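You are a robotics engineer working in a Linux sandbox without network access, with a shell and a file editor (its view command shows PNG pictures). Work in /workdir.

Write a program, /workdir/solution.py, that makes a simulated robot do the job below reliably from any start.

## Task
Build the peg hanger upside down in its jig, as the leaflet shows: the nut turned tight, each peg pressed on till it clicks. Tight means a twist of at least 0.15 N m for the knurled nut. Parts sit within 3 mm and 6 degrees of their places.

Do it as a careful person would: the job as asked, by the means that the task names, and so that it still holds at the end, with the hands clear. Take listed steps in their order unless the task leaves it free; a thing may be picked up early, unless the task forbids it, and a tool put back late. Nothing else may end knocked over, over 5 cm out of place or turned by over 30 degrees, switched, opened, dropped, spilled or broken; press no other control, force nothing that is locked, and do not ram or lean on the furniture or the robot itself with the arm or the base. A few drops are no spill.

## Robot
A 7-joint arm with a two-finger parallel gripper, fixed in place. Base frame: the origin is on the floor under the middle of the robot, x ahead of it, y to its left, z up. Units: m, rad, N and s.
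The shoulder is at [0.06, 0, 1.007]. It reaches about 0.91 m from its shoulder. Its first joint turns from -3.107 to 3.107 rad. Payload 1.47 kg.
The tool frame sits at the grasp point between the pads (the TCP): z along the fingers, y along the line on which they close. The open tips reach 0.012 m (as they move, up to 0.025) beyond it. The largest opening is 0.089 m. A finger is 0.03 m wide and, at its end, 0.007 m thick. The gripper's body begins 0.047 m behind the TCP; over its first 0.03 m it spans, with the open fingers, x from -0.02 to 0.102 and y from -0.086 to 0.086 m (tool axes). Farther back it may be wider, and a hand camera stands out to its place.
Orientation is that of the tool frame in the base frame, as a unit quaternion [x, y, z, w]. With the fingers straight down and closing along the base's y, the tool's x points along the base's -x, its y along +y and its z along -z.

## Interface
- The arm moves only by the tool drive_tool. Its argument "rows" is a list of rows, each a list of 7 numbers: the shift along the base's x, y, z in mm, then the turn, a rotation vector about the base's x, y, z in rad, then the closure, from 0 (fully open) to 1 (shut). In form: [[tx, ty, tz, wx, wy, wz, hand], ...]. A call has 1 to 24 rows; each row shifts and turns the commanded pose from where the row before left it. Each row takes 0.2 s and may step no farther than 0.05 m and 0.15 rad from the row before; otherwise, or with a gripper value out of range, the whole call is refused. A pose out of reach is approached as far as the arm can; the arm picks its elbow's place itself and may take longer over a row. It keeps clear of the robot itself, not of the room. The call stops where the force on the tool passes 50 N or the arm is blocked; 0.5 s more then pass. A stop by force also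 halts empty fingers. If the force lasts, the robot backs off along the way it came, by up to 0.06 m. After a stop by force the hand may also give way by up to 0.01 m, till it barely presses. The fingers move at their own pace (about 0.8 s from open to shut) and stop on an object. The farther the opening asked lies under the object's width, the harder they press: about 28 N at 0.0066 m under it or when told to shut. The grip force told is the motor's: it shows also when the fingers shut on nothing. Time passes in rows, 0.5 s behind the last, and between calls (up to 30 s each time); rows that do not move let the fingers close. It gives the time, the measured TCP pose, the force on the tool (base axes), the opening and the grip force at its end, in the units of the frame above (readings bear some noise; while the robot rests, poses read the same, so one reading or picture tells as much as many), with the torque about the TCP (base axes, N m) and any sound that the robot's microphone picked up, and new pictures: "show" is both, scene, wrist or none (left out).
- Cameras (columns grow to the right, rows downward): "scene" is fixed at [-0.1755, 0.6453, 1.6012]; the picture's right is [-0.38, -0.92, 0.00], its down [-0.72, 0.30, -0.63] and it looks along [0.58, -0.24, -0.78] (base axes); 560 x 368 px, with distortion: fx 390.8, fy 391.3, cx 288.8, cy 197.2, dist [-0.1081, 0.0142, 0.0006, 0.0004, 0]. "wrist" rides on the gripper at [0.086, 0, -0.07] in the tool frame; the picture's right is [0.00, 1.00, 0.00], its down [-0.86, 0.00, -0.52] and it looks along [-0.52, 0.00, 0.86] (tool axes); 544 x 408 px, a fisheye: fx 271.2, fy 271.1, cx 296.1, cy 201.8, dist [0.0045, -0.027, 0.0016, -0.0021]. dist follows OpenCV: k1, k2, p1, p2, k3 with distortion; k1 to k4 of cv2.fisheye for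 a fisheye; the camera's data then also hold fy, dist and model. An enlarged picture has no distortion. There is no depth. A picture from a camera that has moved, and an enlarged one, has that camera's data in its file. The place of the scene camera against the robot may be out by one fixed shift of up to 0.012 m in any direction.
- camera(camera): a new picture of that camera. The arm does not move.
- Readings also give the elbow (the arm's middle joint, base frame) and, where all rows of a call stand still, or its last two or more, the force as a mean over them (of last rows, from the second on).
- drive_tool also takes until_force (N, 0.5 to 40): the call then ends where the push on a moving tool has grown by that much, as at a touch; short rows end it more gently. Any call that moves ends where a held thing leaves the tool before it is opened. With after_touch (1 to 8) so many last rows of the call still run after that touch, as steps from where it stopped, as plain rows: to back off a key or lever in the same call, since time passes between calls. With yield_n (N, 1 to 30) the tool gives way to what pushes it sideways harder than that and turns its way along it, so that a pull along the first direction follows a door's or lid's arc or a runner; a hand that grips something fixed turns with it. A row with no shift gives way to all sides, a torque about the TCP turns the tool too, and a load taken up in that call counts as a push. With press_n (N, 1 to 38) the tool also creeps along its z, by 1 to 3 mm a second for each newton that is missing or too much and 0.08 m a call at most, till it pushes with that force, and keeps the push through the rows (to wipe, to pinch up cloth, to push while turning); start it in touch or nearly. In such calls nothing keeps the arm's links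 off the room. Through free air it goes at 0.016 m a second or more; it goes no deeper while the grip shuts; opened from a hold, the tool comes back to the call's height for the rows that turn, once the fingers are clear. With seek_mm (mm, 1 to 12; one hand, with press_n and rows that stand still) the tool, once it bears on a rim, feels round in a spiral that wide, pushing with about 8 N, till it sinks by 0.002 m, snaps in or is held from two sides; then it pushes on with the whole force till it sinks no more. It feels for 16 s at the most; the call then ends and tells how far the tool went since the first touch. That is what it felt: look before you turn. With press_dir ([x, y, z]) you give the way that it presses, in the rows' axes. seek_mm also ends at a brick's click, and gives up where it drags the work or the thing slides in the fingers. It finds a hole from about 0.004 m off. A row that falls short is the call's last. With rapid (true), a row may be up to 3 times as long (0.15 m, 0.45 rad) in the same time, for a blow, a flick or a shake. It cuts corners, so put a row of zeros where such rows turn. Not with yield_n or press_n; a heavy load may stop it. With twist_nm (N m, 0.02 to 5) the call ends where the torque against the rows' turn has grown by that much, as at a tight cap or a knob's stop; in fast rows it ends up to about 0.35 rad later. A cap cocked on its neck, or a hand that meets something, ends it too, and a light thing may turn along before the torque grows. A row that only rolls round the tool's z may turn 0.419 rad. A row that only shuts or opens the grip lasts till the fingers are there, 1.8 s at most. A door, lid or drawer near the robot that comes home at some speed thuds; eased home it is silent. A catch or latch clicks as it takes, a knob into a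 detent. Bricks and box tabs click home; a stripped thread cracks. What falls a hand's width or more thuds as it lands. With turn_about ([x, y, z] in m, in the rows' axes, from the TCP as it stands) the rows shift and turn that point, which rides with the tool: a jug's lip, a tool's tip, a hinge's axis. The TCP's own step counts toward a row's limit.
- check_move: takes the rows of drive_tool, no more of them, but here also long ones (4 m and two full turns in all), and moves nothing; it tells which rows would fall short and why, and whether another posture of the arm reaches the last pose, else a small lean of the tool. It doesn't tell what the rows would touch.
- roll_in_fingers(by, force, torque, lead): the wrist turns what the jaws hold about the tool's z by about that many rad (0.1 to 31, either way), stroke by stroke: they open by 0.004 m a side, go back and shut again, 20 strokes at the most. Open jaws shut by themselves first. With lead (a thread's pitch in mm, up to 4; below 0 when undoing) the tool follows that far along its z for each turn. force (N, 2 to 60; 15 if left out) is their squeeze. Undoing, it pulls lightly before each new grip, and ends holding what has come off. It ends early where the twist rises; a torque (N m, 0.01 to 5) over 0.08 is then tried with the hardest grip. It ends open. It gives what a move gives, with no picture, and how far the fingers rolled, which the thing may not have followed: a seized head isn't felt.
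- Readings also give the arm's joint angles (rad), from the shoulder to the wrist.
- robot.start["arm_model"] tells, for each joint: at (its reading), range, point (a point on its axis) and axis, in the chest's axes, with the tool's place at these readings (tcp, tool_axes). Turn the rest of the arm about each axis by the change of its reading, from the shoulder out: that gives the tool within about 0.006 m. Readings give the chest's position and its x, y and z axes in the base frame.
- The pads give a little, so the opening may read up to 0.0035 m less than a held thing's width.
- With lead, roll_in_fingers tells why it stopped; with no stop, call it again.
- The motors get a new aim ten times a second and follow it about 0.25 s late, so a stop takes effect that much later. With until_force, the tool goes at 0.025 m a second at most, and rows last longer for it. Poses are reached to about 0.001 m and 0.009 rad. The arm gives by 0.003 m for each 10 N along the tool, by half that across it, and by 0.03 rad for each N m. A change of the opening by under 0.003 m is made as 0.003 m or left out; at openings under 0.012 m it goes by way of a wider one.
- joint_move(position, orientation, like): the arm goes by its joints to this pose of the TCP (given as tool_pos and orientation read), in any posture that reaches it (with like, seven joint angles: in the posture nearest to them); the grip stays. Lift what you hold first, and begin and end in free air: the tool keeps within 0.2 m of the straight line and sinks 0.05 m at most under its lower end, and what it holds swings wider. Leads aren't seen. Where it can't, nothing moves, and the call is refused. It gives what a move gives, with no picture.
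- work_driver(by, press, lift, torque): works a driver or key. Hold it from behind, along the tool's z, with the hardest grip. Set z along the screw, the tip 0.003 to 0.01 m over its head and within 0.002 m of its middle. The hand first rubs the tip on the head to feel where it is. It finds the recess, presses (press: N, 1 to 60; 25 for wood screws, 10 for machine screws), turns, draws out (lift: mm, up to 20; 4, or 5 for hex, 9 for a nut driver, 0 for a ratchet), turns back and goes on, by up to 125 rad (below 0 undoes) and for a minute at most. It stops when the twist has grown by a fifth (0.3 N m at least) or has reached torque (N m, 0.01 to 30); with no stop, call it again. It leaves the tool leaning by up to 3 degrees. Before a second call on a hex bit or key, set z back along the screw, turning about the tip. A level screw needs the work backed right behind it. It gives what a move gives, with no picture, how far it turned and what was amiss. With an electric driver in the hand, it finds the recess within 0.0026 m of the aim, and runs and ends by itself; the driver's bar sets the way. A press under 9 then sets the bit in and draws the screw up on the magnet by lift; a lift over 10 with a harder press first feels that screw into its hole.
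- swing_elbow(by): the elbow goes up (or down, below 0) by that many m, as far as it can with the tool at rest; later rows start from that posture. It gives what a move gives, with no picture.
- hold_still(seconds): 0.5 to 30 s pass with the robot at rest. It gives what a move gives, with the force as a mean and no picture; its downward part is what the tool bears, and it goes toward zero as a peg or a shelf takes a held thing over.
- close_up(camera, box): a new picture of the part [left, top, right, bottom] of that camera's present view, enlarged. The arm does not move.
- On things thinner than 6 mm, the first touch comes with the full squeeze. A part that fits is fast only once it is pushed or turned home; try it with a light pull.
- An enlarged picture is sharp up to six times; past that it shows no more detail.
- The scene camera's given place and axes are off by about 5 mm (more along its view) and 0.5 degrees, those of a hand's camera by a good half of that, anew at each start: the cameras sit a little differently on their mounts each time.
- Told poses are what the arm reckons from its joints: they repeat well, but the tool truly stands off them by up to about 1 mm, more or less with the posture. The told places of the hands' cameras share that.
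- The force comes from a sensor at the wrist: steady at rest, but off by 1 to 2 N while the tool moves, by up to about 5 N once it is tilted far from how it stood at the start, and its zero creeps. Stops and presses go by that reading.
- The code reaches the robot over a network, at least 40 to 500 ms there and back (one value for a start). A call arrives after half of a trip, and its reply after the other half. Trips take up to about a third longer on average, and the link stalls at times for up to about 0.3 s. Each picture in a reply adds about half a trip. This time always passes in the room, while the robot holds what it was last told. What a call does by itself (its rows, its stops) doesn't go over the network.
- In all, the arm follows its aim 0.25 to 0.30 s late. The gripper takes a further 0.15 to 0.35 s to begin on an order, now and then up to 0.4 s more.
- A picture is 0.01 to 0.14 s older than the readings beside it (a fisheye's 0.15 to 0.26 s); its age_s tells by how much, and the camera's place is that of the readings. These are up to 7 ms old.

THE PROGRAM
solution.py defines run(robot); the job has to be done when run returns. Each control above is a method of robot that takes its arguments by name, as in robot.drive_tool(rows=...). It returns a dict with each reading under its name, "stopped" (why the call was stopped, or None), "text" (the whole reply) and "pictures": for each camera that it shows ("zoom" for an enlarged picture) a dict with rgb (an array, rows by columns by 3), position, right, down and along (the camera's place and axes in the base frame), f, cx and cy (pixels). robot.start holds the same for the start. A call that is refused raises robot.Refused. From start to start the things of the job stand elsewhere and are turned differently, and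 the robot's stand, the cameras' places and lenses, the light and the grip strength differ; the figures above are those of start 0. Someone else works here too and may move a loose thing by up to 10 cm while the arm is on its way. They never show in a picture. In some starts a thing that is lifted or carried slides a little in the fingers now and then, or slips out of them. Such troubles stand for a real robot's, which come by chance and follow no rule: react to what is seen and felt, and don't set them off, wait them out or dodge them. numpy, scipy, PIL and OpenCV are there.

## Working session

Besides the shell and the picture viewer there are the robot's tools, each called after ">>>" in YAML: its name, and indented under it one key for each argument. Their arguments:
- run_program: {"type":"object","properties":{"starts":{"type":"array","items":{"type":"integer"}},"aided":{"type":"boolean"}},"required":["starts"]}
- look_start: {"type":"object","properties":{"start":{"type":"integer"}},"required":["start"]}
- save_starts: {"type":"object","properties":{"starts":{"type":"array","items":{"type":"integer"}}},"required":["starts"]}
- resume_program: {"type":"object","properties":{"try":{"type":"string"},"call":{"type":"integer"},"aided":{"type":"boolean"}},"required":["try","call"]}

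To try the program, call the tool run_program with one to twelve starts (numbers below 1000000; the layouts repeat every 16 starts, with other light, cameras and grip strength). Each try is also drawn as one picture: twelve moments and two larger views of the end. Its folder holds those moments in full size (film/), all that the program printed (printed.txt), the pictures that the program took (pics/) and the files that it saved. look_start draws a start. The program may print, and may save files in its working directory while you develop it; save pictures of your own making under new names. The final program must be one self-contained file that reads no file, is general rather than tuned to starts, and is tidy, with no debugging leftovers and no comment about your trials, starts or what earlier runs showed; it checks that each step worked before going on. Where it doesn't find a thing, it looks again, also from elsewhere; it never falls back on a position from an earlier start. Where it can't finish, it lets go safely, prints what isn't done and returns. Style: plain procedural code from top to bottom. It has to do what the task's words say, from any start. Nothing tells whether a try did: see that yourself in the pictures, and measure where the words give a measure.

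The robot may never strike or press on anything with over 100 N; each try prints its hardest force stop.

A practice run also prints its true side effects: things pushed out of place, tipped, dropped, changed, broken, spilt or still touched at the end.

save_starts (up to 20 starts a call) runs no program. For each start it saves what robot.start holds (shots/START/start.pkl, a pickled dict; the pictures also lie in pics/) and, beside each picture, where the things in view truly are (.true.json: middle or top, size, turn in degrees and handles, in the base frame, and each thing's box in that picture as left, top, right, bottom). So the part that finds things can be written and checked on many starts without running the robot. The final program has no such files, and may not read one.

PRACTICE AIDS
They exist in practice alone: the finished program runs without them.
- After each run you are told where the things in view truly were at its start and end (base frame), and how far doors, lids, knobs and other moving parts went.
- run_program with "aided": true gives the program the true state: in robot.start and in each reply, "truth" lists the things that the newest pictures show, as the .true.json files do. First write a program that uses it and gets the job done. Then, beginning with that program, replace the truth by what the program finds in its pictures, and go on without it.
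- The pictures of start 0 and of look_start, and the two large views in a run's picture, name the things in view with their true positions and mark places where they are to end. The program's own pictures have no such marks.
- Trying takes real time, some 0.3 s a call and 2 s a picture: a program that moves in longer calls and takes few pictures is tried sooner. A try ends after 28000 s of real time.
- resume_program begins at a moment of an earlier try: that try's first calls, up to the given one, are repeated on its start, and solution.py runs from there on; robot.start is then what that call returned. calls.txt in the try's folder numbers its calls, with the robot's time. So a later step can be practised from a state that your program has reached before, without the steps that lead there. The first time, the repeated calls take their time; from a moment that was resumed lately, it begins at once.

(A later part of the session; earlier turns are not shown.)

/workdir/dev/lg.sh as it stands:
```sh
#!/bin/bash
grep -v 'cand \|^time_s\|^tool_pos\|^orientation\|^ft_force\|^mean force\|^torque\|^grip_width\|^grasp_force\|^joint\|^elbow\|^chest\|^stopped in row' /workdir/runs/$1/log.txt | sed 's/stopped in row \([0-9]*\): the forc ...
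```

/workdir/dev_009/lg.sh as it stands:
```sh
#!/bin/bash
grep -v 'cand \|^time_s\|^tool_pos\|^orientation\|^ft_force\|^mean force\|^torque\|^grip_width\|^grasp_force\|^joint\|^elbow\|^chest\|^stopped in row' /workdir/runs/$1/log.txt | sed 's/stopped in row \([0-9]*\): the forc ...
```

```bash
cd /workdir && dev/lg.sh 011_start34 260 | grep -v "press \[\|line_up" | sed -n 8,200p | head -90
```

```text
[ 22.9|v6] == finding the parts 0
[ 30.9|v7] survey hub 1 [(642.0, 362.0, 45)]
[ 30.9|v7] survey disc 1 [(711.0, 293.0, 0)]
[ 30.9|v7] survey nut 1 [(618.0, 268.0, 30)]
[ 30.9|v7] survey peg 8 [(620.0, 173.0, 137), (570.0, 123.0, 136), (534.0, 159.0, 134), (584.0, 209.0, 134), (499.0, 195.0, 133), (548.0, 245.0, 137), (513.0, 280.0, 137), (463.0, 230.0, 138)]
[ 44.9|v8] survey arm 8 [(246.0, 648.0, -43), (321.0, 723.0, -43), (221.0, 624.0, -43), (172.0, 574.0, -43), (147.0, 550.0, -43), (296.0, 698.0, -43), (271.0, 673.0, -43), (196.0, 599.0, -43)]
[ 44.9|v8] == hub 0
[ 52.5|v9] close look hub 0.86 1.0 [ 1.82 0.77 -0.29 -0.04 -0.02 0.06]
[ 52.5|v9] grip hub room 9.17 lean 0.0
[ 58.2|v9] gripped 25.5 27.9 [0. 0. 0.]
[ 61.0|v10] hold 0.93 [ 0.54 -0.68 -0.22 -0.5 -0.05 -0.06] slid 0.93 [ 0.57 -0.68 -0.26 -0.51 -0.05 -0.06] opening 25.5
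[ 68.1|v10] set_down gap 0.7 lateral [0.36 0.9 ] force [ 0.2 -0.1 0.2] TOUCH
[ 71.0|v11] placed hub 0.89 [-0.29 -0.08 0.92 -0.17 0.72 -0.04]
[ 71.0|v11] == arm 1 0
[ 74.5|v12] close look arm 0.97 0.73 [-0.14 -3.15 -0.04 0.02 -0.01 0.27]
[ 74.5|v12] grip arm room 7.2 lean 0.0
[ 79.4|v12] gripped 9.3 27.9 [ 0.3 0. -0.2]
[ 83.0|v13] hold 0.94 [ 0.44 -0.61 0.45 -0.54 0.52 -0.7 ] slid 0.93 [ 0.36 -0.56 1.38 -0.57 1.9 -0.78] opening 9.3
[ 83.0|v13] hub 0.86 [ 0.92 -0.1 0.56 0. 0.05 0.07]
[ 87.9|v13] set_down gap 0.81 lateral [0.62 0.45] force [0.3 0. 0.4] TOUCH
[ 90.5|v14] placed arm 0.96 [ 0.76 0.88 0.82 0.4 -0.03 -1.15]
[ 90.5|v14] == arm 3 0
[ 94.5|v15] close look arm 0.96 0.86 [ 0.11 -2.6 -0.17 0.02 0.01 0.23]
[ 94.5|v15] grip arm room 6.59 lean 0.0
[ 99.4|v15] gripped 9.3 28.3 [ 0.3 -0.2 0.3]
[ 102.6|v16] hold 0.9 [ 0.85 -0.03 0.46 -0.45 0.57 -0.02] slid 0.9 [ 1.35 -0.02 -0.68 -0.55 0.29 -0.05] opening 9.3
[ 102.6|v16] hub 0.86 [-0.08 0.93 0.36 -0.05 0.01 0.32]
[ 108.9|v16] set_down gap 0.3 lateral [ 0.24 -0.04] force [0.3 0.1 0.8] TOUCH
[ 111.6|v17] placed arm 0.96 [ 0.58 0.27 0.6 0.59 -0.1 -0.08]
[ 111.6|v17] == arm 5 0
[ 114.9|v18] close look arm 0.98 0.88 [-0.15 -1.97 -0.1 0.02 -0.01 -0.08]
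[ 114.9|v18] grip arm room 6.61 lean 0.0
[ 119.6|v18] gripped 9.3 28.6 [ 0.2 -0.4 0.2]
[ 128.4|v19] hold 0.91 [ 0.3 -0.74 -0.04 -0.46 0.36 -0.47] slid 0.9 [ 0.17 -0.66 0.9 -0.43 1.66 -0.6 ] opening 9.3
[ 128.4|v19] hub 0.87 [-1.41 -0.32 1.21 -0.01 -0.05 0.18]
[ 134.9|v19] set_down gap 0.84 lateral [0.52 0.04] force [ 0.2 -0.4 0.8] TOUCH
[ 137.9|v20] placed arm 0.95 [ 0.28 0.17 1.34 0.37 0.12 -0.45]
[ 137.9|v20] == arm 6 0
[ 146.9|v21] close look arm 0.95 0.83 [-0.59 -1.81 0.06 0.02 -0.02 -0.01]
[ 146.9|v21] grip arm room 6.54 lean 0.0
[ 152.0|v21] gripped 9.3 27.8 [ 0.2 -0.1 -0.2]
[ 159.8|v21] MISS [-2.49 -1.14 -0.34] None
[ 159.8|v22] hold 0.9 [ 0.24 -1.16 -0.07 -0.38 0.31 -0.84] slid 0.46 [ 5.24 -0.74 -4.77 -0.14 6.14 -0.33] opening 9.3
[ 159.8|v22] hub 0.85 [-0.05 -1.31 1.06 0.03 -0.05 -0.22]
[ 166.1|v22] set_down gap 1.26 lateral [0.33 0.19] force [0.2 0. 0.8] TOUCH
[ 168.7|v23] placed arm 0.96 [ 0.22 0.83 1.78 0.44 0.21 -0.99]
[ 168.7|v23] == peg 5 0
[ 171.9|v24] close look peg 1.0 0.88 [-1.11 -2.15 0.01 0.1 0. -4.97]
[ 171.9|v24] grip peg room 18.71 lean 0.0
[ 178.0|v24] gripped 12.0 28.0 [-0.3 -0.4 -0.4]
[ 182.2|v25] hold 0.95 [ 0.5 -0.18 0.55 -0.49 -0.12 -0.71] slid 0.95 [ 1.57 -0.12 -0.48 -0.4 -0.85 -0.79] opening 12.0
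[ 182.2|v25] stud 0.85 [ 1.07 -0.15 0.13 -0.02 0. -0.01]
[ 195.0|v25] REPLY ['ft_force: [1.6, 1.8, 23.0]', 'torque: [0.0, 0.03, 0.01]', 'grip_width: 0.012', 'grasp_force: 27.8', 'heard: snap']
[ 195.9|v25] unloaded [-1.91 -0.99 0.32] [1.4 1.8 1.1] [-0.2 0. -0.2] True
[ 198.9|v25] LOW ELBOW [0.2209, 0.2179, 1.1291] [0.958, 0.972, -0.129, 0.637, 0.113, 1.531, 0.103]
[ 198.9|v26] peg 0.94 [-0.78 -1.61 2.41 0. 0. -0.78]
[ 198.9|v26] == peg 1 0
[ 203.0|v27] close look peg 0.97 0.88 [-0.42 -1.83 0.04 0.11 -0.01 2.34]
[ 203.0|v27] grip peg room 18.87 lean 0.0
[ 209.1|v27] gripped 12.0 27.9 [-0.1 -0.5 -0.3]
[ 213.5|v28] hold 0.97 [ 0.15 -0.29 1.05 -0.63 -0.1 -0.76] slid 0.96 [ 1.23 -0.1 -0.07 -0.38 -0.76 -1.3 ] opening 12.0
[ 213.5|v28] stud 0.86 [ 0.34 0.28 0.27 0.01 -0.01 0.4 ]
[ 224.4|v28] REPLY ['ft_force: [1.0, 0.2, 15.1]', 'torque: [0.04, 0.03, 0.0]', 'grip_width: 0.012', 'grasp_force: 27.8', 'heard: snap']
[ 225.2|v28] unloaded [ 1. -0.65 -0.36] [1.1 1. 0.8] [ 0.1 -0.5 -0.3] True
[ 228.1|v29] peg 0.93 [ 0.25 -0.3 1.09 0.59 -0.04 -1.6 ]
[ 228.1|v29] == drop 0
[ 232.1|v30] close look peg 0.95 0.88 [ -0.06 -1.82 -0.06 -0.02 -0.12 179.4 ]
[ 232.1|v30] grip peg room 19.52 lean 0.0
[ 237.8|v30] gripped 12.0 27.5 [ 0.2 -0.2 -0.3]
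[ 245.3|v30] REPLY ['ft_force: [0.3, -0.3, 0.0]', 'mean force: [0.27, -0.18, -0.03]', 'torque: [0.03, 0.06, 0.03]', 'grip_width: 0.0396', 'grasp_force: 0.1', 'heard: thud']
[ 246.3|v30] == peg 6 0
[ 251.0|v31] survey nut 1 [(618.0, 267.0, 3)]
[ 251.0|v31] survey peg 6 [(620.0, 173.0, 136), (570.0, 124.0, 133), (584.0, 209.0, 137), (549.0, 244.0, 136), (514.0, 280.0, 134), (491.0, 200.0, 7)]
[ 258.5|v32] survey disc 1 [(711.0, 294.0, 0)]
[ 258.5|v32] survey nut 1 [(618.0, 268.0, 25)]
[ 258.5|v32] survey peg 5 [(570.0, 124.0, 136), (620.0, 173.0, 137), (584.0, 209.0, 132), (548.0, 245.0, 138), (513.0, 280.0, 137)]
[ 258.5|v32] survey peg on its face 1 [(490.0, 215.0, -109)]
[ 258.5|v32] survey peg on its edge 1 [(490.0, 214.0, -112)]
[ 274.8|v33] close look peg on its face 0.73 0.94 [-3.06 -1.08 -0.03 0.01 0. 2.7 ]
[ 274.8|v33] grip peg on its face room -1.38 lean 0.0
[ 279.7|v33] gripped 21.6 27.8 [ 6.8 -2.4 -0.2]
[ 288.4|v33] put aside peg on its face [-325. -80. 0.] [ 0.32 0.59 0.09 -0.22 0.27 0.04] hand (np.float64(2.3557018658162585), array([0. , 0.01, 0. ])) [1.34, 0.653, 0.084, 1.655, -0.058, 0.834, -0.913]
[ 294.9|v33] slant [0.822, 0.532, 0.291, 2.011, 1.274, 0.803, -2.335]
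[ 294.9|v33] grip peg on its face room 20.93 lean 0.96
[ 298.9|v33] gripped 17.7 27.9 [0.4 0.2 1. ]
[ 298.9|v33] !! peg 6 row 6 steps farther than a row can; nothing moved
[ 298.9|v33] == peg 6 1
[ 298.9|v33] !! peg 6 row 6 steps farther than a row can; nothing moved
[ 298.9|v33] == peg 6 2
[ 298.9|v33] !! peg 6 row 6 steps farther than a row can; nothing moved
```

```bash
cd /workdir && for r in 32 33 35 36 37 39 41 42 44 45 46; do echo "=========== $r"; dev/lg.sh 011_start$r 230 | sed -n '/== drop 0/,$p' | grep -v "press \[\|line_up\|survey \(arm\|nut\|disc\)\|survey peg [0-9]\|unloaded\|heard: snap\|hold \|stud \|row 6 steps\|== peg\|close look peg [01]\|grip peg room\|heard: thud" | sed 's/np.float64//; s/array//'; done > /tmp/o.txt; wc /tmp/o.txt; head -c 14000 /tmp/o.txt
```

```text
  630 10745 66632 /tmp/o.txt
=========== 32
[ 245.2|v29] == drop 0
[ 256.1|v30] gripped 12.0 28.6 [-0.2 0. 0.2]
[ 258.6|v30] REPLY ['ft_force: [0.5, 0.7, 0.0]', 'torque: [-0.08, 0.08, -0.02]', 'grip_width: 0.0', 'grasp_force: 22.7', 'stopped in row 1: the held thing left the tool; the commanded pose is now the measured one']
[ 258.6|v30] !! drop the peg slipped out of the fingers
[ 258.6|v30] == drop 1
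[ 274.5|v32] gripped 12.0 27.9 [0.4 0.2 0.3]
[ 296.7|v34] survey peg on its face 1 [(556.0, 219.0, 24)]
[ 296.7|v34] survey peg on its edge 1 [(556.0, 216.0, 28)]
[ 312.0|v35] close look peg on its face 0.8 0.88 [ 1.64 6.09 0.03 -0.01 0.01 -5.18]
[ 312.0|v35] grip peg on its face room -5.99 lean 0.0
[ 318.9|v35] gripped 16.5 27.5 [-0.2 0.4 -0.1]
[ 327.9|v35] put aside peg on its face [-325. -80. 0.] [0.42 0.6 0.01 0.11 0.1 0.08] hand ((-0.7688121575844993), ([ 0., -0., 0.])) [1.18, 0.599, 0.229, 1.747, -0.178, 0.817, 2.262]
[ 339.2|v35] slant [0.309, 0.726, 0.876, 2.061, 0.89, 0.527, -2.162]
[ 339.2|v35] grip peg on its face room 21.55 lean 0.96
[ 344.0|v35] gripped 17.1 27.2 [-2.2 -0.7 0. ]
=========== 33
[ 268.0|v33] == drop 0
[ 278.9|v34] gripped 12.0 28.2 [ 0. 0.4 -0.5]
[ 297.6|v36] survey peg on its edge 1 [(583.0, 27.0, -115)]
[ 315.2|v37] close look peg on its edge 0.89 1.0 [1.7 0.04 0.22 0. 0.03 1.81]
[ 315.2|v37] grip peg on its edge room 4.54 lean 0.0
[ 321.0|v37] gripped 12.0 28.0 [-0.1 0.6 -0.9]
[ 334.5|v37] put aside peg on its edge [-185.13 0. 0. ] [-0.16 -1.31 0.17 0.11 0.17 0.03] hand ((2.3601610803318582), ([-0., 0., 0.])) [1.351, 0.504, -0.274, 1.93, 0.199, 0.733, -1.398]
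[ 345.6|v37] LOW ELBOW [0.003, 0.2731, 1.1118] [1.904, 1.079, -0.745, 1.295, -0.159, 1.473, 2.136]
[ 345.6|v37] slant [1.904, 1.079, -0.745, 1.295, -0.159, 1.473, 2.136]
[ 345.6|v37] grip peg on its edge room 20.4 lean 0.96
[ 347.3|v37] LOW ELBOW [0.0029, 0.2719, 1.1141] [1.906, 1.068, -0.747, 1.358, -0.164, 1.417, 2.143]
[ 349.2|v37] LOW ELBOW [0.0048, 0.271, 1.1168] [1.902, 1.061, -0.75, 1.436, -0.173, 1.344, 2.15]
[ 350.6|v37] LOW ELBOW [0.004, 0.271, 1.1169] [1.902, 1.059, -0.75, 1.435, -0.173, 1.344, 2.15]
[ 350.6|v37] gripped 12.0 28.1 [-0.2 0. -0.6]
[ 360.3|v37] put aside peg [-290. -40. 0.] [-0.35 0.67 1.82 0.07 0.08 -0.22] hand ((0.394373495984804), ([-0.27, 0.64, 0. ])) [1.145, 0.897, -0.248, 1.204, 0.529, 1.698, 0.422]
[ 363.4|v37] LOW ELBOW [0.201, 0.2343, 1.1251] [1.072, 0.988, -0.229, 0.934, 0.52, 1.864, 0.475]
[ 382.5|v39] gripped 12.0 28.2 [ 0.1 0.4 -0.1]
[ 404.8|v41] peg 0.46 [-0.94 1.9 2.63 -0.04 0.79 1.97]
[ 404.8|v41] == drop 0
[ 416.8|v42] gripped 12.0 27.7 [-0.1 -0.1 -0.7]
[ 435.1|v44] survey peg on its face 1 [(655.0, 185.0, 172)]
[ 435.1|v44] survey peg on its edge 1 [(656.0, 183.0, 172)]
[ 446.2|v45] close look peg on its face 0.81 0.9 [-0.01 0.6 -0.07 -0.01 -0. 0.66]
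[ 446.2|v45] grip peg on its face room 3.75 lean 0.0
[ 451.8|v45] gripped 18.0 28.0 [-0.1 0. -0.2]
[ 460.6|v45] put aside peg on its face [-255. 35. 0.] [-1.19 -0.63 -0.4 0.04 -0.01 0.26] hand ((0.7966569561228866), ([ 0., -0., 0.])) [1.232, 0.456, -0.122, 1.993, 0.082, 0.696, 0.264]
[ 467.4|v45] slant [1.042, 0.188, 0.192, 2.492, -2.407, 0.588, 2.73]
[ 467.4|v45] grip peg on its face room 17.54 lean 0.96
[ 472.2|v45] gripped 17.3 27.7 [ 0.2 0.4 -0.6]
[ 481.7|v45] put aside peg [-290. -40. 0.] [-1.39 0.33 1.17 0.15 0.05 -0.19] hand ((0.3952028965109083), ([-0.24, 0.57, 0. ])) [1.136, 0.827, -0.19, 1.297, 0.461, 1.587, 0.447]
[ 502.5|v47] gripped 12.0 27.3 [-0.2 0.4 -0.7]
[ 525.2|v49] peg 0.93 [-0.05 -1.34 -0.07 -0.33 0.23 0.05]
=========== 35
[ 286.8|v30] == drop 0
[ 298.6|v31] gripped 12.2 27.7 [-1.7 -1.5 0.8]
[ 322.3|v33] !! peg 6 the peg is not where it was
[ 337.9|v35] survey peg on its face 1 [(610.0, 80.0, -16)]
[ 353.2|v36] close look peg on its face 0.65 0.85 [0.41 0.82 0.05 0. 0. 0.21]
[ 353.2|v36] grip peg on its face room -6.66 lean 0.0
[ 359.2|v36] gripped 16.3 27.8 [-0.4 -0.3 0.9]
[ 369.0|v36] put aside peg on its face [-303.39 -112.33 0. ] [-0.15 0.09 -0.27 -0.03 -0.26 0.68] hand ((0.4210692700955222), ([ 0. , -0.01, 0. ])) [1.276, 0.431, 0.0, 2.026, -0.016, 0.677, 0.867]
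[ 380.7|v36] LOW ELBOW [0.2429, 0.2311, 1.0481] [0.815, 1.276, 0.501, 0.712, 0.145, 1.969, -2.379]
[ 380.7|v36] slant [0.815, 1.276, 0.501, 0.712, 0.145, 1.969, -2.379]
[ 380.7|v36] grip peg on its face room 20.47 lean 0.96
[ 382.6|v36] LOW ELBOW [0.2462, 0.2209, 1.0779] [0.792, 1.169, 0.466, 0.958, 0.183, 1.829, -2.416]
[ 384.3|v36] LOW ELBOW [0.2458, 0.2159, 1.091] [0.777, 1.124, 0.471, 1.079, 0.188, 1.754, -2.428]
[ 386.0|v36] LOW ELBOW [0.2458, 0.2159, 1.091] [0.777, 1.124, 0.471, 1.079, 0.188, 1.754, -2.428]
[ 386.0|v36] gripped 16.6 28.3 [-0.2 -0.3 0.7]
[ 395.8|v36] put aside peg [-220. 0. 0.] [0.49 0.05 0.72 0.57 0.42 0.25] hand ((-2.334284667707456), ([ 0.42, -0.44, 0. ])) [0.571, 0.323, 0.557, 2.279, -1.625, 0.33, -1.37]
[ 418.0|v38] gripped 12.2 27.4 [-0.5 -0.2 0.7]
[ 437.9|v40] peg 0.89 [ 0.07 0.27 1.23 0.5 -0.14 1.51]
[ 437.9|v40] == drop 0
[ 450.6|v41] gripped 12.2 27.9 [-0.2 -0.4 0.8]
[ 471.4|v43] survey peg on its edge 1 [(665.0, 196.0, -174)]
[ 484.5|v44] close look peg on its edge 0.82 1.0 [ 0.65 -0.19 -0. -0. 0. 0.91]
[ 484.5|v44] grip peg on its edge room -3.0 lean 0.0
[ 490.1|v44] !! peg 3 the fingers met something on the way to the peg on its edge
[ 503.0|v46] survey peg on its edge 1 [(664.0, 195.0, -174)]
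[ 554.9|v51] survey peg on its edge 1 [(664.0, 195.0, -174)]
[ 562.3|v52] survey peg on its edge 3 [(566.0, 154.0, -45), (623.0, 98.0, -42), (664.0, 194.0, -172)]
[ 578.1|v53] close look peg on its edge 0.29 0.38 [ 1.96 1.27 -0.01 0. -0. -0.9 ]
[ 578.1|v53] !! peg 3 the peg on its edge is not where it was
[ 590.1|v55] survey peg on its edge 1 [(665.0, 195.0, -174)]
[ 642.9|v60] survey peg on its edge 1 [(664.0, 195.0, -174)]
[ 650.2|v61] survey peg on its face 1 [(663.0, 194.0, -163)]
[ 650.2|v61] survey peg on its edge 3 [(564.0, 155.0, -42), (617.0, 103.0, 138), (664.0, 194.0, -172)]
[ 666.2|v62] close look peg on its face 0.38 0.5 [ 70.04 0.16 0.03 -0. -0. 179.7 ]
[ 666.2|v62] !! peg 3 the peg on its face is not where it was
[ 680.9|v64] survey peg on its edge 1 [(665.0, 195.0, -174)]
[ 732.2|v69] survey peg on its edge 1 [(664.0, 195.0, -174)]
[ 739.4|v70] survey peg on its edge 3 [(575.0, 145.0, -46), (637.0, 86.0, -41), (664.0, 195.0, -172)]
[ 755.3|v71] close look peg on its edge 0.42 0.88 [ 1.26 -0.38 0.01 -0.01 -0. 0.37]
[ 755.3|v71] !! peg 3 the peg on its edge is not where it was
[ 768.8|v73] survey peg on its edge 1 [(665.0, 195.0, -174)]
[ 820.5|v78] survey peg on its edge 1 [(664.0, 196.0, -174)]
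[ 827.8|v79] survey peg on its edge 4 [(565.0, 155.0, 137), (637.0, 85.0, -42), (586.0, 133.0, -46), (664.0, 193.0, -172)]
[ 842.7|v80] close look peg on its edge 0.47 0.38 [ 0.29 1.13 0.02 0. -0. 1.89]
[ 842.7|v80] !! peg 3 the peg on its edge is not where it was
[ 855.4|v82] survey peg on its edge 1 [(664.0, 195.0, -174)]
[ 908.2|v87] survey peg on its edge 1 [(664.0, 196.0, -174)]
[ 915.7|v88] survey peg on its edge 3 [(564.0, 156.0, -43), (585.0, 134.0, -46), (664.0, 194.0, -172)]
[ 931.4|v89] close look peg on its edge 0.8 1.0 [-0.29 -0.45 -0.1 -0. 0. -1.34]
[ 931.4|v89] grip peg on its edge room -2.24 lean 0.0
[ 938.0|v89] gripped 12.2 28.2 [-0.3 -0.7 0.4]
[ 948.8|v89] put aside peg on its edge [-324.87 -80. 0. ] [-0.06 -0.06 3.59 -0.2 0.45 0.46] hand ((2.385409910409797), ([0.01, 0.01, 0. ])) [0.834, 0.372, 0.428, 2.154, -0.225, 0.656, -0.97]
[ 956.0|v89] slant [0.541, 0.386, 0.342, 2.25, 1.196, 0.929, -2.477]
[ 956.0|v89] grip peg on its edge room 18.94 lean 0.96
[ 961.8|v89] gripped 12.2 27.7 [-0.5 -0.5 0.8]
[ 973.6|v89] put aside peg [-220. 0. 0.] [ 0.28 -0.37 -0.87 -0.15 0.33 0.26] hand ((-2.3368257929061613), ([ 0.48, -0.49, 0. ])) [0.145, 0.51, 1.033, 2.307, -1.909, 0.576, -1.236]
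[ 998.6|v91] gripped 12.2 28.0 [ 0.1 -0.7 0.5]
[1022.0|v93] peg 0.94 [ 0.06 -1.5 1.28 0.06 -0.18 0.94]
=========== 36
[ 228.2|v29] == drop 0
[ 238.7|v30] gripped 11.9 27.7 [-0.3 0.1 0.5]
[ 261.2|v32] !! peg 6 the peg is not where it was
[ 273.4|v34] survey peg on its face 1 [(558.0, 198.0, -101)]
[ 287.1|v35] close look peg on its face 0.79 0.94 [ 0.68 -0.14 0.02 0. -0. -1.21]
[ 287.1|v35] grip peg on its face room 3.75 lean 0.0
[ 293.6|v35] gripped 17.7 28.1 [-0.5 0.2 0.4]
[ 302.4|v35] put aside peg on its face [-325. -80. 0.] [-0.69 -0.3 -0.23 -0.02 -0.19 0.13] hand ((-0.7643547488861862), ([-0., -0., -0.])) [1.342, 0.534, -0.014, 1.84, 0.005, 0.77, 2.091]
[ 313.2|v35] slant [0.707, 0.506, 0.286, 2.056, 1.208, 0.888, -2.377]
[ 313.2|v35] grip peg on its face room 21.12 lean 0.96
[ 317.6|v35] gripped 17.1 27.8 [0.1 0.5 0.7]
=========== 37
[ 246.6|v29] == drop 0
[ 257.8|v30] gripped 12.0 27.9 [-0.2 0. -0.2]
[ 275.1|v32] survey peg on its face 1 [(359.0, -185.0, -175)]
[ 275.1|v32] survey peg on its edge 1 [(359.0, -186.0, -177)]
[ 290.4|v33] close look peg on its face 0.8 0.91 [-0.27 -0.77 -0.07 -0.01 0. 0.97]
[ 290.4|v33] grip peg on its face room -2.13 lean 0.0
[ 297.2|v33] gripped 18.0 27.9 [ 0.2 0. -0.6]
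[ 306.0|v33] put aside peg on its face [-325. -80. 0.] [-0.69 0.89 -0.01 0.08 0.06 -0.49] hand ((1.5566522910268803), ([ 0.01, -0. , 0. ])) [1.267, 0.229, -0.504, 2.354, 0.204, 0.592, -0.953]
[ 313.0|v33] slant [1.986, -0.923, -1.728, 2.721, 0.517, 0.103, -1.984]
[ 313.0|v33] grip peg on its face room 18.64 lean 0.96
[ 318.1|v33] gripped 17.3 27.8 [ 0.8 0. -0.7]
[ 327.4|v33] put aside peg [-220. -40. 0.] [ 0.09 0.19 1.36 0.1 -0.34 -0.51] hand ((1.5574334966899523), ([-0.62, -0.01, -0. ])) [1.239, 0.527, -0.452, 1.878, -0.216, 1.241, -0.651]
[ 348.2|v35] gripped 12.0 28.0 [ 0.4 -0.3 -0.6]
[ 368.8|v37] peg 0.96 [-1.38 1.35 1.62 -0.2 0.54 -0.84]
[ 368.8|v37] == drop 0
[ 381.1|v38] gripped 12.0 27.4 [ 0. -0.3 -0.5]
[ 403.0|v40] survey peg on its edge 1 [(490.0, -218.0, 172)]
[ 417.9|v41] close look peg on its edge 0.81 1.0 [ 0.03 -0.25 -0.1 -0. 0.01 0.88]
[ 417.9|v41] grip peg on its edge room -3.56 lean 0.0
[ 423.3|v41] !! peg 3 the fingers met something on the way to the peg on its edge
[ 436.3|v43] survey peg on its edge 1 [(490.0, -218.0, 173)]
[ 467.7|v46] MISS [-11.89 5.21 -0.12] None
[ 467.7|v46] !! peg 3 the arm did not get there (None)
[ 475.6|v47] survey peg on its edge 1 [(490.0, -218.0, 172)]
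[ 497.5|v48] LOW ELBOW [0.1637, -0.261, 1.1041] [1.791, -1.328, -1.026, 2.093, -1.063, 1.894, -0.674]
[ 499.7|v49] LOW ELBOW [0.165, -0.261, 1.1039] [1.792, -1.326, -1.026, 2.091, -1.063, 1.894, -0.674]
[ 506.4|v50] MISS [-14.59 6.01 0.18] None
[ 506.4|v50] !! peg 3 the arm did not get there (None)
[ 513.5|v51] survey peg on its edge 1 [(490.0, -218.0, 172)]
[ 537.7|v52] LOW ELBOW [0.158, -0.261, 1.112] [1.768, -1.299, -1.035, 2.103, -1.045, 1.862, -0.688]
[ 539.8|v53] LOW ELBOW [0.159, -0.2601, 1.1118] [1.77, -1.297, -1.035, 2.103, -1.045, 1.862, -0.686]
[ 547.0|v54] MISS [-8.99 2.61 -0.22] None
[ 547.0|v54] !! peg 3 the arm did not get there (None)
[ 554.0|v55] survey peg on its edge 1 [(490.0, -218.0, 172)]
[ 576.4|v56] LOW ELBOW [0.1491, -0.258, 1.126] [1.737, -1.244, -1.054, 2.107, -1.016, 1.812, -0.716]
[ 578.4|v57] LOW ELBOW [0.1501, -0.2579, 1.1259] [1.737, -1.243, -1.054, 2.105, -1.016, 1.812, -0.714]
[ 585.3|v58] MISS [-13.89 4.61 0.08] None
[ 585.3|v58] !! peg 3 the arm did not get there (None)
[ 592.4|v59] survey peg on its edge 1 [(490.0, -219.0, 172)]
[ 615.6|v60] LOW ELBOW [0.1529, -0.26, 1.119] [1.751, -1.269, -1.044, 2.107, -1.031, 1.834, -0.698]
[ 617.8|v61] LOW ELBOW [0.153, -0.259, 1.119] [1.751, -1.269, -1.044, 2.107, -1.031, 1.834, -0.698]
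[ 624.5|v62] MISS [-8.79 2.31 0.18] None
[ 624.5|v62] !! peg 3 the arm did not get there (None)
[ 631.6|v63] survey peg on its edge 1 [(490.0, -218.0, 172)]
[ 654.8|v64] LOW ELBOW [0.1501, -0.258, 1.1259] [1.737, -1.243, -1.052, 2.108, -1.016, 1.81, -0.71]
[ 657.0|v65] LOW ELBOW [0.1501, -0.258, 1.1259] [1.737, -1.243, -1.052, 2.108, -1.016, 1.81, -0.71]
[ 664.1|v66] MISS [-11.79 6.21 0.28] None
[ 664.1|v66] !! peg 3 the arm did not get there (None)
[ 665.5|v66] MISS [ 3.34 1.35 -55.1 ] None
=========== 39
[ 255.8|v29] == drop 0
[ 267.5|v30] gripped 12.1 28.2 [0.1 0. 0.1]
[ 288.8|v32] survey peg on its edge 1 [(526.0, 163.0, -5)]
[ 307.4|v33] !! peg 6 the peg is not where it was
[ 322.4|v35] survey peg on its edge 1 [(526.0, 163.0, -5)]
[ 339.1|v36] close look peg on its edge 0.8 0.88 [-0.09 -0.88 0.06 -0. 0.01 0.13]
[ 339.1|v36] grip peg on its edge room -6.64 lean 0.0
[ 343.8|v36] REPLY ['ft_force: [0.4, 0.2, 1.2]', 'torque: [0.03, 0.09, 0.02]', 'grip_width: 0.0277', 'grasp_force: 0.1', 'stops so far: 1, the hardest at 50 N', 'stopped in row 6: the force on the tool passed its limit at 50 N (th
[ 344.9|v36] REPLY ['ft_force: [0.4, -0.2, 0.0]', 'torque: [0.04, 0.06, 0.0]', 'grip_width: 0.0277', 'grasp_force: 0.1', 'stops so far: 1, the hardest at 50 N']
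[ 346.5|v36] REPLY ['ft_force: [0.5, 0.0, 0.0]', 'mean force: [0.46, -0.12, -0.01]', 'torque: [0.01, 0.07, 0.0]', 'grip_width: 0.0121', 'grasp_force: 28.3', 'stops so far: 1, the hardest at 50 N']
[ 346.5|v36] gripped 12.1 28.3 [0.5 0. 0. ]
[ 352.5|v36] REPLY ['ft_force: [0.4, -0.1, -0.4]', 'torque: [0.03, 0.05, 0.0]', 'grip_width: 0.0121', 'grasp_force: 27.9', 'stops so far: 1, the hardest at 50 N']
[ 356.1|v36] put aside peg on its edge [-303.34 -112.22 0. ] [-0.74 -0.3 -0.09 0.18 -0.05 0.14] hand ((0.39871422176896054), ([ 0., -0., 0.])) [1.494, 0.443, 0.01, 1.984, -0.012, 0.709, 1.115]
[ 357.5|v36] REPLY ['ft_force: [0.4, 0.2, -0.4]', 'mean force: [0.36, 0.24, -0.31]', 'torque: [-0.02, 0.06, 0.01]', 'grip_width: 0.0261', 'grasp_force: 0.2', 'stops so far: 1, the hardest at 50 N']
[ 359.4|v36] REPLY ['ft_force: [0.4, 0.3, 0.0]', 'torque: [-0.04, 0.05, 0.0]', 'grip_width: 0.0261', 'grasp_force: 0.0', 'stops so far: 1, the hardest at 50 N']
[ 365.2|v36] REPLY ['ft_force: [0.9, -0.5, 1.4]', 'torque: [0.12, -0.05, -0.08]', 'grip_width: 0.0261', 'grasp_force: 0.1', 'stops so far: 1, the hardest at 50 N']
[ 367.6|v36] REPLY ['ft_force: [1.3, -0.2, 1.7]', 'torque: [0.12, -0.07, -0.06]
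```

```bash
cd /workdir && sed -n '/=========== 39/,$p' /tmp/o.txt | grep -v "REPLY \['ft_force[^h]*stops so far: 1, the hardest at 50 N'\]$" | grep -v "REPLY.*stops so far[^s]*$" | grep -v "LOW ELBOW\|gripped 12\|survey peg on" | cut -c1-250 | head -c 12500; grep -c "LOW ELBOW" runs/010*/log.txt
```

```text
=========== 39
[ 255.8|v29] == drop 0
[ 307.4|v33] !! peg 6 the peg is not where it was
[ 339.1|v36] close look peg on its edge 0.8 0.88 [-0.09 -0.88 0.06 -0. 0.01 0.13]
[ 339.1|v36] grip peg on its edge room -6.64 lean 0.0
[ 343.8|v36] REPLY ['ft_force: [0.4, 0.2, 1.2]', 'torque: [0.03, 0.09, 0.02]', 'grip_width: 0.0277', 'grasp_force: 0.1', 'stops so far: 1, the hardest at 50 N', 'stopped in row 6: the force on the tool passed its limit at 50 N (th
[ 344.9|v36] REPLY ['ft_force: [0.4, -0.2, 0.0]', 'torque: [0.04, 0.06, 0.0]', 'grip_width: 0.0277', 'grasp_force: 0.1', 'stops so far: 1, the hardest at 50 N']
[ 346.5|v36] REPLY ['ft_force: [0.5, 0.0, 0.0]', 'mean force: [0.46, -0.12, -0.01]', 'torque: [0.01, 0.07, 0.0]', 'grip_width: 0.0121', 'grasp_force: 28.3', 'stops so far: 1, the hardest at 50 N']
[ 352.5|v36] REPLY ['ft_force: [0.4, -0.1, -0.4]', 'torque: [0.03, 0.05, 0.0]', 'grip_width: 0.0121', 'grasp_force: 27.9', 'stops so far: 1, the hardest at 50 N']
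[ 356.1|v36] put aside peg on its edge [-303.34 -112.22 0. ] [-0.74 -0.3 -0.09 0.18 -0.05 0.14] hand ((0.39871422176896054), ([ 0., -0., 0.])) [1.494, 0.443, 0.01, 1.984, -0.012, 0.709, 1.115]
[ 357.5|v36] REPLY ['ft_force: [0.4, 0.2, -0.4]', 'mean force: [0.36, 0.24, -0.31]', 'torque: [-0.02, 0.06, 0.01]', 'grip_width: 0.0261', 'grasp_force: 0.2', 'stops so far: 1, the hardest at 50 N']
[ 359.4|v36] REPLY ['ft_force: [0.4, 0.3, 0.0]', 'torque: [-0.04, 0.05, 0.0]', 'grip_width: 0.0261', 'grasp_force: 0.0', 'stops so far: 1, the hardest at 50 N']
[ 365.2|v36] REPLY ['ft_force: [0.9, -0.5, 1.4]', 'torque: [0.12, -0.05, -0.08]', 'grip_width: 0.0261', 'grasp_force: 0.1', 'stops so far: 1, the hardest at 50 N']
[ 367.6|v36] REPLY ['ft_force: [1.3, -0.2, 1.7]', 'torque: [0.12, -0.07, -0.06]', 'grip_width: 0.0261', 'grasp_force: 0.2', 'stops so far: 1, the hardest at 50 N']
[ 367.6|v36] slant [0.906, 1.129, 0.501, 1.016, 0.255, 1.721, -2.29]
[ 367.6|v36] grip peg on its edge room 20.81 lean 0.96
[ 369.5|v36] REPLY ['ft_force: [1.2, 0.3, 1.6]', 'torque: [0.06, -0.08, -0.01]', 'grip_width: 0.0265', 'grasp_force: 0.1', 'stops so far: 1, the hardest at 50 N']
[ 371.6|v36] REPLY ['ft_force: [0.9, 0.1, 1.6]', 'torque: [0.09, -0.1, -0.01]', 'grip_width: 0.0261', 'grasp_force: 0.0', 'stops so far: 1, the hardest at 50 N']
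[ 373.2|v36] REPLY ['ft_force: [0.9, 0.0, 1.7]', 'mean force: [0.95, 0.01, 1.66]', 'torque: [0.1, -0.09, -0.04]', 'grip_width: 0.0121', 'grasp_force: 27.8', 'stops so far: 1, the hardest at 50 N']
[ 379.4|v36] REPLY ['ft_force: [0.0, 0.3, -0.8]', 'torque: [0.03, -0.05, -0.03]', 'grip_width: 0.0121', 'grasp_force: 28.3', 'stops so far: 1, the hardest at 50 N']
[ 382.8|v36] put aside peg [-220. 0. 0.] [1.31 0.27 0.88 0.19 0.09 0.01] hand ((-2.353319635834537), ([ 0.49, -0.49, 0. ])) [0.806, 0.347, 0.625, 2.272, -1.693, 0.541, -1.063]
[ 384.2|v36] REPLY ['ft_force: [0.4, 0.5, -0.8]', 'mean force: [0.4, 0.46, -0.69]', 'torque: [0.02, 0.01, 0.0]', 'grip_width: 0.0265', 'grasp_force: 0.1', 'stops so far: 1, the hardest at 50 N']
[ 386.1|v36] REPLY ['ft_force: [-0.2, 0.1, -0.6]', 'torque: [0.05, -0.05, -0.02]', 'grip_width: 0.0265', 'grasp_force: 0.2', 'stops so far: 1, the hardest at 50 N']
[ 387.7|v36] REPLY ['ft_force: [0.3, 0.3, -1.0]', 'torque: [0.05, -0.02, 0.0]', 'grip_width: 0.0265', 'grasp_force: 0.1', 'stops so far: 1, the hardest at 50 N']
[ 391.4|v36] REPLY ['ft_force: [0.0, -0.3, -0.2]', 'torque: [0.06, 0.01, 0.0]', 'grip_width: 0.0889', 'grasp_force: 0.0', 'stops so far: 1, the hardest at 50 N']
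[ 399.6|v37] REPLY ['ft_force: [0.2, 0.1, 0.2]', 'torque: [0.0, 0.02, 0.01]', 'grip_width: 0.0296', 'grasp_force: 0.0', 'stops so far: 1, the hardest at 50 N']
[ 402.4|v38] REPLY ['ft_force: [-0.1, 0.0, 0.1]', 'torque: [0.01, -0.02, 0.01]', 'grip_width: 0.0296', 'grasp_force: 0.1', 'stops so far: 1, the hardest at 50 N']
[ 405.0|v38] REPLY ['ft_force: [0.2, -0.1, -0.2]', 'torque: [0.02, 0.02, 0.01]', 'grip_width: 0.0296', 'grasp_force: 0.1', 'stops so far: 1, the hardest at 50 N']
[ 406.7|v38] REPLY ['ft_force: [0.3, -0.2, 0.0]', 'mean force: [0.19, -0.17, -0.06]', 'torque: [0.03, 0.04, 0.01]', 'grip_width: 0.0121', 'grasp_force: 28.2', 'stops so far: 1, the hardest at 50 N']
[ 410.4|v38] REPLY ['ft_force: [0.3, -0.2, 0.1]', 'torque: [0.03, 0.04, 0.01]', 'grip_width: 0.0121', 'grasp_force: 27.7', 'stops so far: 1, the hardest at 50 N']
[ 412.4|v39] REPLY ['ft_force: [0.2, -0.1, 0.2]', 'torque: [0.02, 0.02, 0.0]', 'grip_width: 0.0121', 'grasp_force: 28.0', 'stops so far: 1, the hardest at 50 N']
[ 413.4|v39] REPLY ['ft_force: [0.3, -0.2, -0.1]', 'torque: [0.05, 0.04, 0.0]', 'grip_width: 0.0121', 'grasp_force: 28.0', 'stops so far: 1, the hardest at 50 N']
[ 416.5|v39] REPLY ['ft_force: [1.1, 0.7, 2.7]', 'torque: [0.03, 0.04, 0.01]', 'grip_width: 0.0121', 'grasp_force: 28.0', 'stops so far: 1, the hardest at 50 N']
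[ 417.6|v39] REPLY ['ft_force: [0.6, -0.1, 5.6]', 'torque: [0.01, 0.14, 0.01]', 'grip_width: 0.0121', 'grasp_force: 27.7', 'stops so far: 1, the hardest at 50 N']
[ 418.6|v39] REPLY ['ft_force: [0.8, -0.8, 8.3]', 'torque: [-0.05, 0.08, 0.01]', 'grip_width: 0.0121', 'grasp_force: 27.6', 'stops so far: 1, the hardest at 50 N']
[ 419.7|v39] REPLY ['ft_force: [0.5, -0.8, 10.7]', 'torque: [-0.02, 0.06, 0.0]', 'grip_width: 0.0121', 'grasp_force: 28.0', 'stops so far: 1, the hardest at 50 N']
[ 420.8|v39] REPLY ['ft_force: [0.1, -1.1, 14.5]', 'torque: [-0.03, 0.1, 0.0]', 'grip_width: 0.0121', 'grasp_force: 27.5', 'stops so far: 1, the hardest at 50 N']
[ 421.8|v39] REPLY ['ft_force: [0.1, 0.2, 15.3]', 'torque: [-0.02, 0.11, 0.01]', 'grip_width: 0.0121', 'grasp_force: 27.7', 'stops so far: 1, the hardest at 50 N']
[ 422.9|v39] REPLY ['ft_force: [-0.2, -0.4, 18.3]', 'torque: [-0.06, 0.12, 0.0]', 'grip_width: 0.0121', 'grasp_force: 28.1', 'stops so far: 1, the hardest at 50 N']
[ 424.0|v39] REPLY ['ft_force: [0.5, -0.3, 21.0]', 'torque: [-0.04, 0.07, 0.0]', 'grip_width: 0.0121', 'grasp_force: 28.2', 'stops so far: 1, the hardest at 50 N']
[ 425.1|v39] REPLY ['ft_force: [-0.1, -0.7, 23.6]', 'torque: [0.06, 0.03, 0.0]', 'grip_width: 0.0121', 'grasp_force: 28.3', 'stops so far: 1, the hardest at 50 N']
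[ 427.3|v39] REPLY ['ft_force: [0.6, 0.4, 0.7]', 'torque: [0.06, 0.05, 0.03]', 'grip_width: 0.0121', 'grasp_force: 28.0', 'stops so far: 1, the hardest at 50 N']
[ 428.7|v39] REPLY ['ft_force: [0.5, 0.1, 0.0]', 'mean force: [0.42, 0.1, 0.22]', 'torque: [-0.01, 0.07, 0.0]', 'grip_width: 0.0265', 'grasp_force: 0.0', 'stops so far: 1, the hardest at 50 N']
[ 430.7|v39] REPLY ['ft_force: [0.2, 0.1, -0.3]', 'torque: [-0.01, 0.02, 0.01]', 'grip_width: 0.0265', 'grasp_force: 0.1', 'stops so far: 1, the hardest at 50 N']
[ 430.7|v40] peg 0.92 [-0.72 0.68 1.82 0.62 -0.08 -0.43]
[ 430.7|v40] == drop 0
[ 436.3|v40] REPLY ['ft_force: [0.4, -0.3, 0.3]', 'torque: [0.05, 0.06, 0.0]', 'grip_width: 0.0304', 'grasp_force: 0.2', 'stops so far: 1, the hardest at 50 N']
[ 439.0|v41] REPLY ['ft_force: [0.3, 0.3, 0.2]', 'torque: [-0.04, 0.05, 0.0]', 'grip_width: 0.0304', 'grasp_force: 0.2', 'stops so far: 1, the hardest at 50 N']
[ 441.7|v41] REPLY ['ft_force: [0.2, 0.1, 0.3]', 'torque: [-0.01, 0.04, 0.01]', 'grip_width: 0.0304', 'grasp_force: 0.1', 'stops so far: 1, the hardest at 50 N']
[ 443.1|v41] REPLY ['ft_force: [-0.2, 0.0, 0.8]', 'mean force: [-0.03, -0.03, 0.57]', 'torque: [-0.04, 0.04, 0.0]', 'grip_width: 0.0121', 'grasp_force: 27.6', 'stops so far: 1, the hardest at 50 N']
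[ 445.0|v41] REPLY ['ft_force: [0.3, 0.0, 0.1]', 'torque: [0.02, 0.04, 0.0]', 'grip_width: 0.0121', 'grasp_force: 27.7', 'stops so far: 1, the hardest at 50 N']
[ 449.2|v41] REPLY ['ft_force: [-0.1, 0.0, -0.6]', 'torque: [0.04, -0.03, -0.01]', 'grip_width: 0.0121', 'grasp_force: 27.7', 'stops so far: 1, the hardest at 50 N']
[ 450.7|v41] REPLY ['ft_force: [0.0, 0.1, -0.4]', 'mean force: [0.04, 0.11, -0.45]', 'torque: [0.03, -0.02, -0.01]', 'grip_width: 0.0406', 'grasp_force: 0.0', 'stops so far: 1, the hardest at 50 N']
[ 451.9|v41] REPLY ['ft_force: [-0.1, -0.1, -0.5]', 'torque: [0.04, -0.03, 0.0]', 'grip_width: 0.0406', 'grasp_force: 0.0', 'stops so far: 1, the hardest at 50 N']
[ 453.6|v41] REPLY ['ft_force: [-0.1, 0.4, -0.9]', 'torque: [0.02, -0.06, -0.04]', 'grip_width: 0.0406', 'grasp_force: 0.1', 'stops so far: 1, the hardest at 50 N']
[ 456.9|v41] REPLY ['ft_force: [0.0, 0.2, 0.0]', 'torque: [-0.01, -0.01, 0.0]', 'grip_width: 0.0889', 'grasp_force: 0.1', 'stops so far: 1, the hardest at 50 N']
[ 462.5|v42] REPLY ['ft_force: [0.2, -0.1, -0.1]', 'mean force: [0.13, -0.07, -0.18]', 'torque: [0.02, 0.01, 0.0]', 'grip_width: 0.0889', 'grasp_force: 0.1', 'stops so far: 1, the hardest at 50 N']
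[ 463.7|v42] REPLY ['ft_force: [0.3, -0.2, 0.0]', 'torque: [0.05, 0.04, 0.0]', 'grip_width: 0.0889', 'grasp_force: 0.1', 'stops so far: 1, the hardest at 50 N']
[ 478.1|v43] REPLY ['ft_force: [0.7, 0.0, -0.1]', 'torque: [0.01, 0.11, 0.01]', 'grip_width: 0.0281', 'grasp_force: 0.1', 'stops so far: 1, the hardest at 50 N']
[ 478.1|v44] close look peg on its edge 0.81 1.0 [-0.01 0.2 -0.09 -0. 0. 0.73]
[ 478.1|v44] grip peg on its edge room -3.75 lean 0.0
[ 480.6|v44] REPLY ['ft_force: [0.4, -0.1, 0.1]', 'torque: [0.03, 0.06, 0.0]', 'grip_width: 0.0281', 'grasp_force: 0.0', 'stops so far: 1, the hardest at 50 N']
[ 483.6|v44] REPLY ['ft_force: [0.1, -0.2, -0.5]', 'torque: [0.04, 0.01, 0.01]', 'grip_width: 0.0281', 'grasp_force: 0.1', 'stops so far: 1, the hardest at 50 N']
[ 483.6|v44] !! peg 3 the fingers met something on the way to the peg on its edge
[ 485.9|v44] REPLY ['ft_force: [0.6, 0.1, -0.2]', 'torque: [0.01, 0.09, 0.01]', 'grip_width: 0.0281', 'grasp_force: 0.0', 'stops so far: 1, the hardest at 50 N']
[ 488.7|v44] REPLY ['ft_force: [0.3, 0.2, -0.1]', 'torque: [-0.01, 0.04, 0.0]', 'grip_width: 0.0889', 'grasp_force: 0.1', 'stops so far: 1, the hardest at 50 N']
[ 497.0|v45] REPLY ['ft_force: [0.4, 0.0, -0.2]', 'torque: [0.01, 0.05, 0.0]', 'grip_width: 0.0304', 'grasp_force: 0.1', 'stops so far: 1, the hardest at 50 N']
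[ 497.0|v46] !! peg 3 the peg is not where it was
[ 500.3|v46] REPLY ['ft_force: [0.2, 0.2, 0.4]', 'torque: [-0.02, 0.03, 0.0]', 'grip_width: 0.0304', 'grasp_force: 0.1', 'stops so far: 1, the hardest at 50 N']
[ 502.5|v46] REPLY ['ft_force: [0.4, -0.3, -0.4]', 'torque: [0.06, 0.06, 0.0]', 'grip_width: 0.0889', 'grasp_force: 0.1', 'stops so far: 1, the hardest at 50 N']
[ 508.8|v47] REPLY ['ft_force: [0.3, -0.3, -0.4]', 'mean force: [0.38, -0.26, -0.33]', 'torque: [0.05, 0.05, 0.0]', 'grip_width: 0.0889', 'grasp_force: 0.1', 'stops so far: 1, the hardest at 50 N']
[ 510.2|v47] REPLY ['ft_force: [0.7, -0.2, 0.0]', 'torque: [0.06, 0.1, 0.01]', 'grip_width: 0.0889', 'grasp_force: 0.1', 'stops so far: 1, the hardest at 50 N']
[ 522.0|v48] REPLY ['ft_force: [0.7, -0.2, 0.1]', 'mean force: [0.67, -0.26, 0.03]', 'torque: [0.05, 0.1, 0.01]', 'grip_width: 0.0889', 'grasp_force: 0.0', 'stops so far: 1, the hardest at 50 N']
[ 527.6|v48] REPLY ['ft_force: [0.3, -0.2, -0.1]', 'torque: [0.04, 0.04, -0.01]', 'grip_width: 0.0889', 'grasp_force: 0.0', 'stops so far: 1, the hardest at 50 N']
[ 533.0|v49] REPLY ['ft_force: [0.9, -0.2, -0.2]', 'mean force: [0.8, -0.16, -0.13]', 'torque: [0.04, 0.12, 0.0]', 'grip_width: 0.0889', 'grasp_force: 0.1', 'stops so far: 1, the hardest at 50 N']
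[ 535.4|v49] REPLY ['ft_force: [0.3, 0.2, -0.2]', 'torque: [-0.02, 0.04, 0.0]', 'grip_width: 0.0889', 'grasp_force: 0.1', 'stops so far: 1, the hardest at 50 N']
[ 537.7|v50] REPLY ['ft_force: [0.3, 0.2, -0.2]', 'mean force: [0.31, 0.18, -0.22]', 'torque: [-0.02, 0.05, 0.0]', 'grip_width: 0.0889', 'grasp_force: 0.1', 'stops so far: 1, the hardest at 50 N']
[ 540.9|v50] REPLY ['ft_force: [0.4, -0.1, 0.0]', 'torque: [0.03, 0.05, 0.0]', 'grip_width: 0.0889', 'grasp_force: 0.0', 'stops so far: 1, the hardest at 50 N']
[ 544.1|v51] REPLY ['ft_force: [0.0, -0.2, 0.0]', 'mean force: [0.1, -0.21, -0.02]', 'torque: [0.05, 0.0, 0.01]', 'grip_width: 0.0889', 'grasp_force: 0.0', 'stops so far: 1, the hardest at 50 N']
[ 546.4|v51] REPLY ['ft_force: [0.2, -0.1, 0.2]', 'torque: [0.03, 0.02, 0.0]', 'grip_width: 0.0889', 'grasp_force: 0.1', 'stops so far: 1, the hardest at 50 N']
[ 550.2|v52] REPLY ['ft_force: [0.2, -0.1, 0.3]', 'mean force: [0.21, -0.05, 0.22]', 'torque: [0.03, 0.02, 0.0]', 'grip_width: 0.0889', 'grasp_force: 0.0', 'stops so far: 1, the hardest at 50 N']
[ 555.9|v52] REPLY ['ft_force: [0.5, -0.1, 0.0]', 'torque: [0.02, 0.07, 0.0]', 'grip_width: 0.0889', 'grasp_force: 0.1', runs/010_start17/log.txt:6
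runs/010_start18/log.txt:17
runs/010_start19/log.txt:3
runs/010_start20/log.txt:15
runs/010_start23/log.txt:2
runs/010_start24/log.txt:0
runs/010_start25/log.txt:0
runs/010_start26/log.txt:6
runs/010_start27/log.txt:2
runs/010_start28/log.txt:0
runs/010_start29/log.txt:15
runs/010_start30/log.txt:0
```

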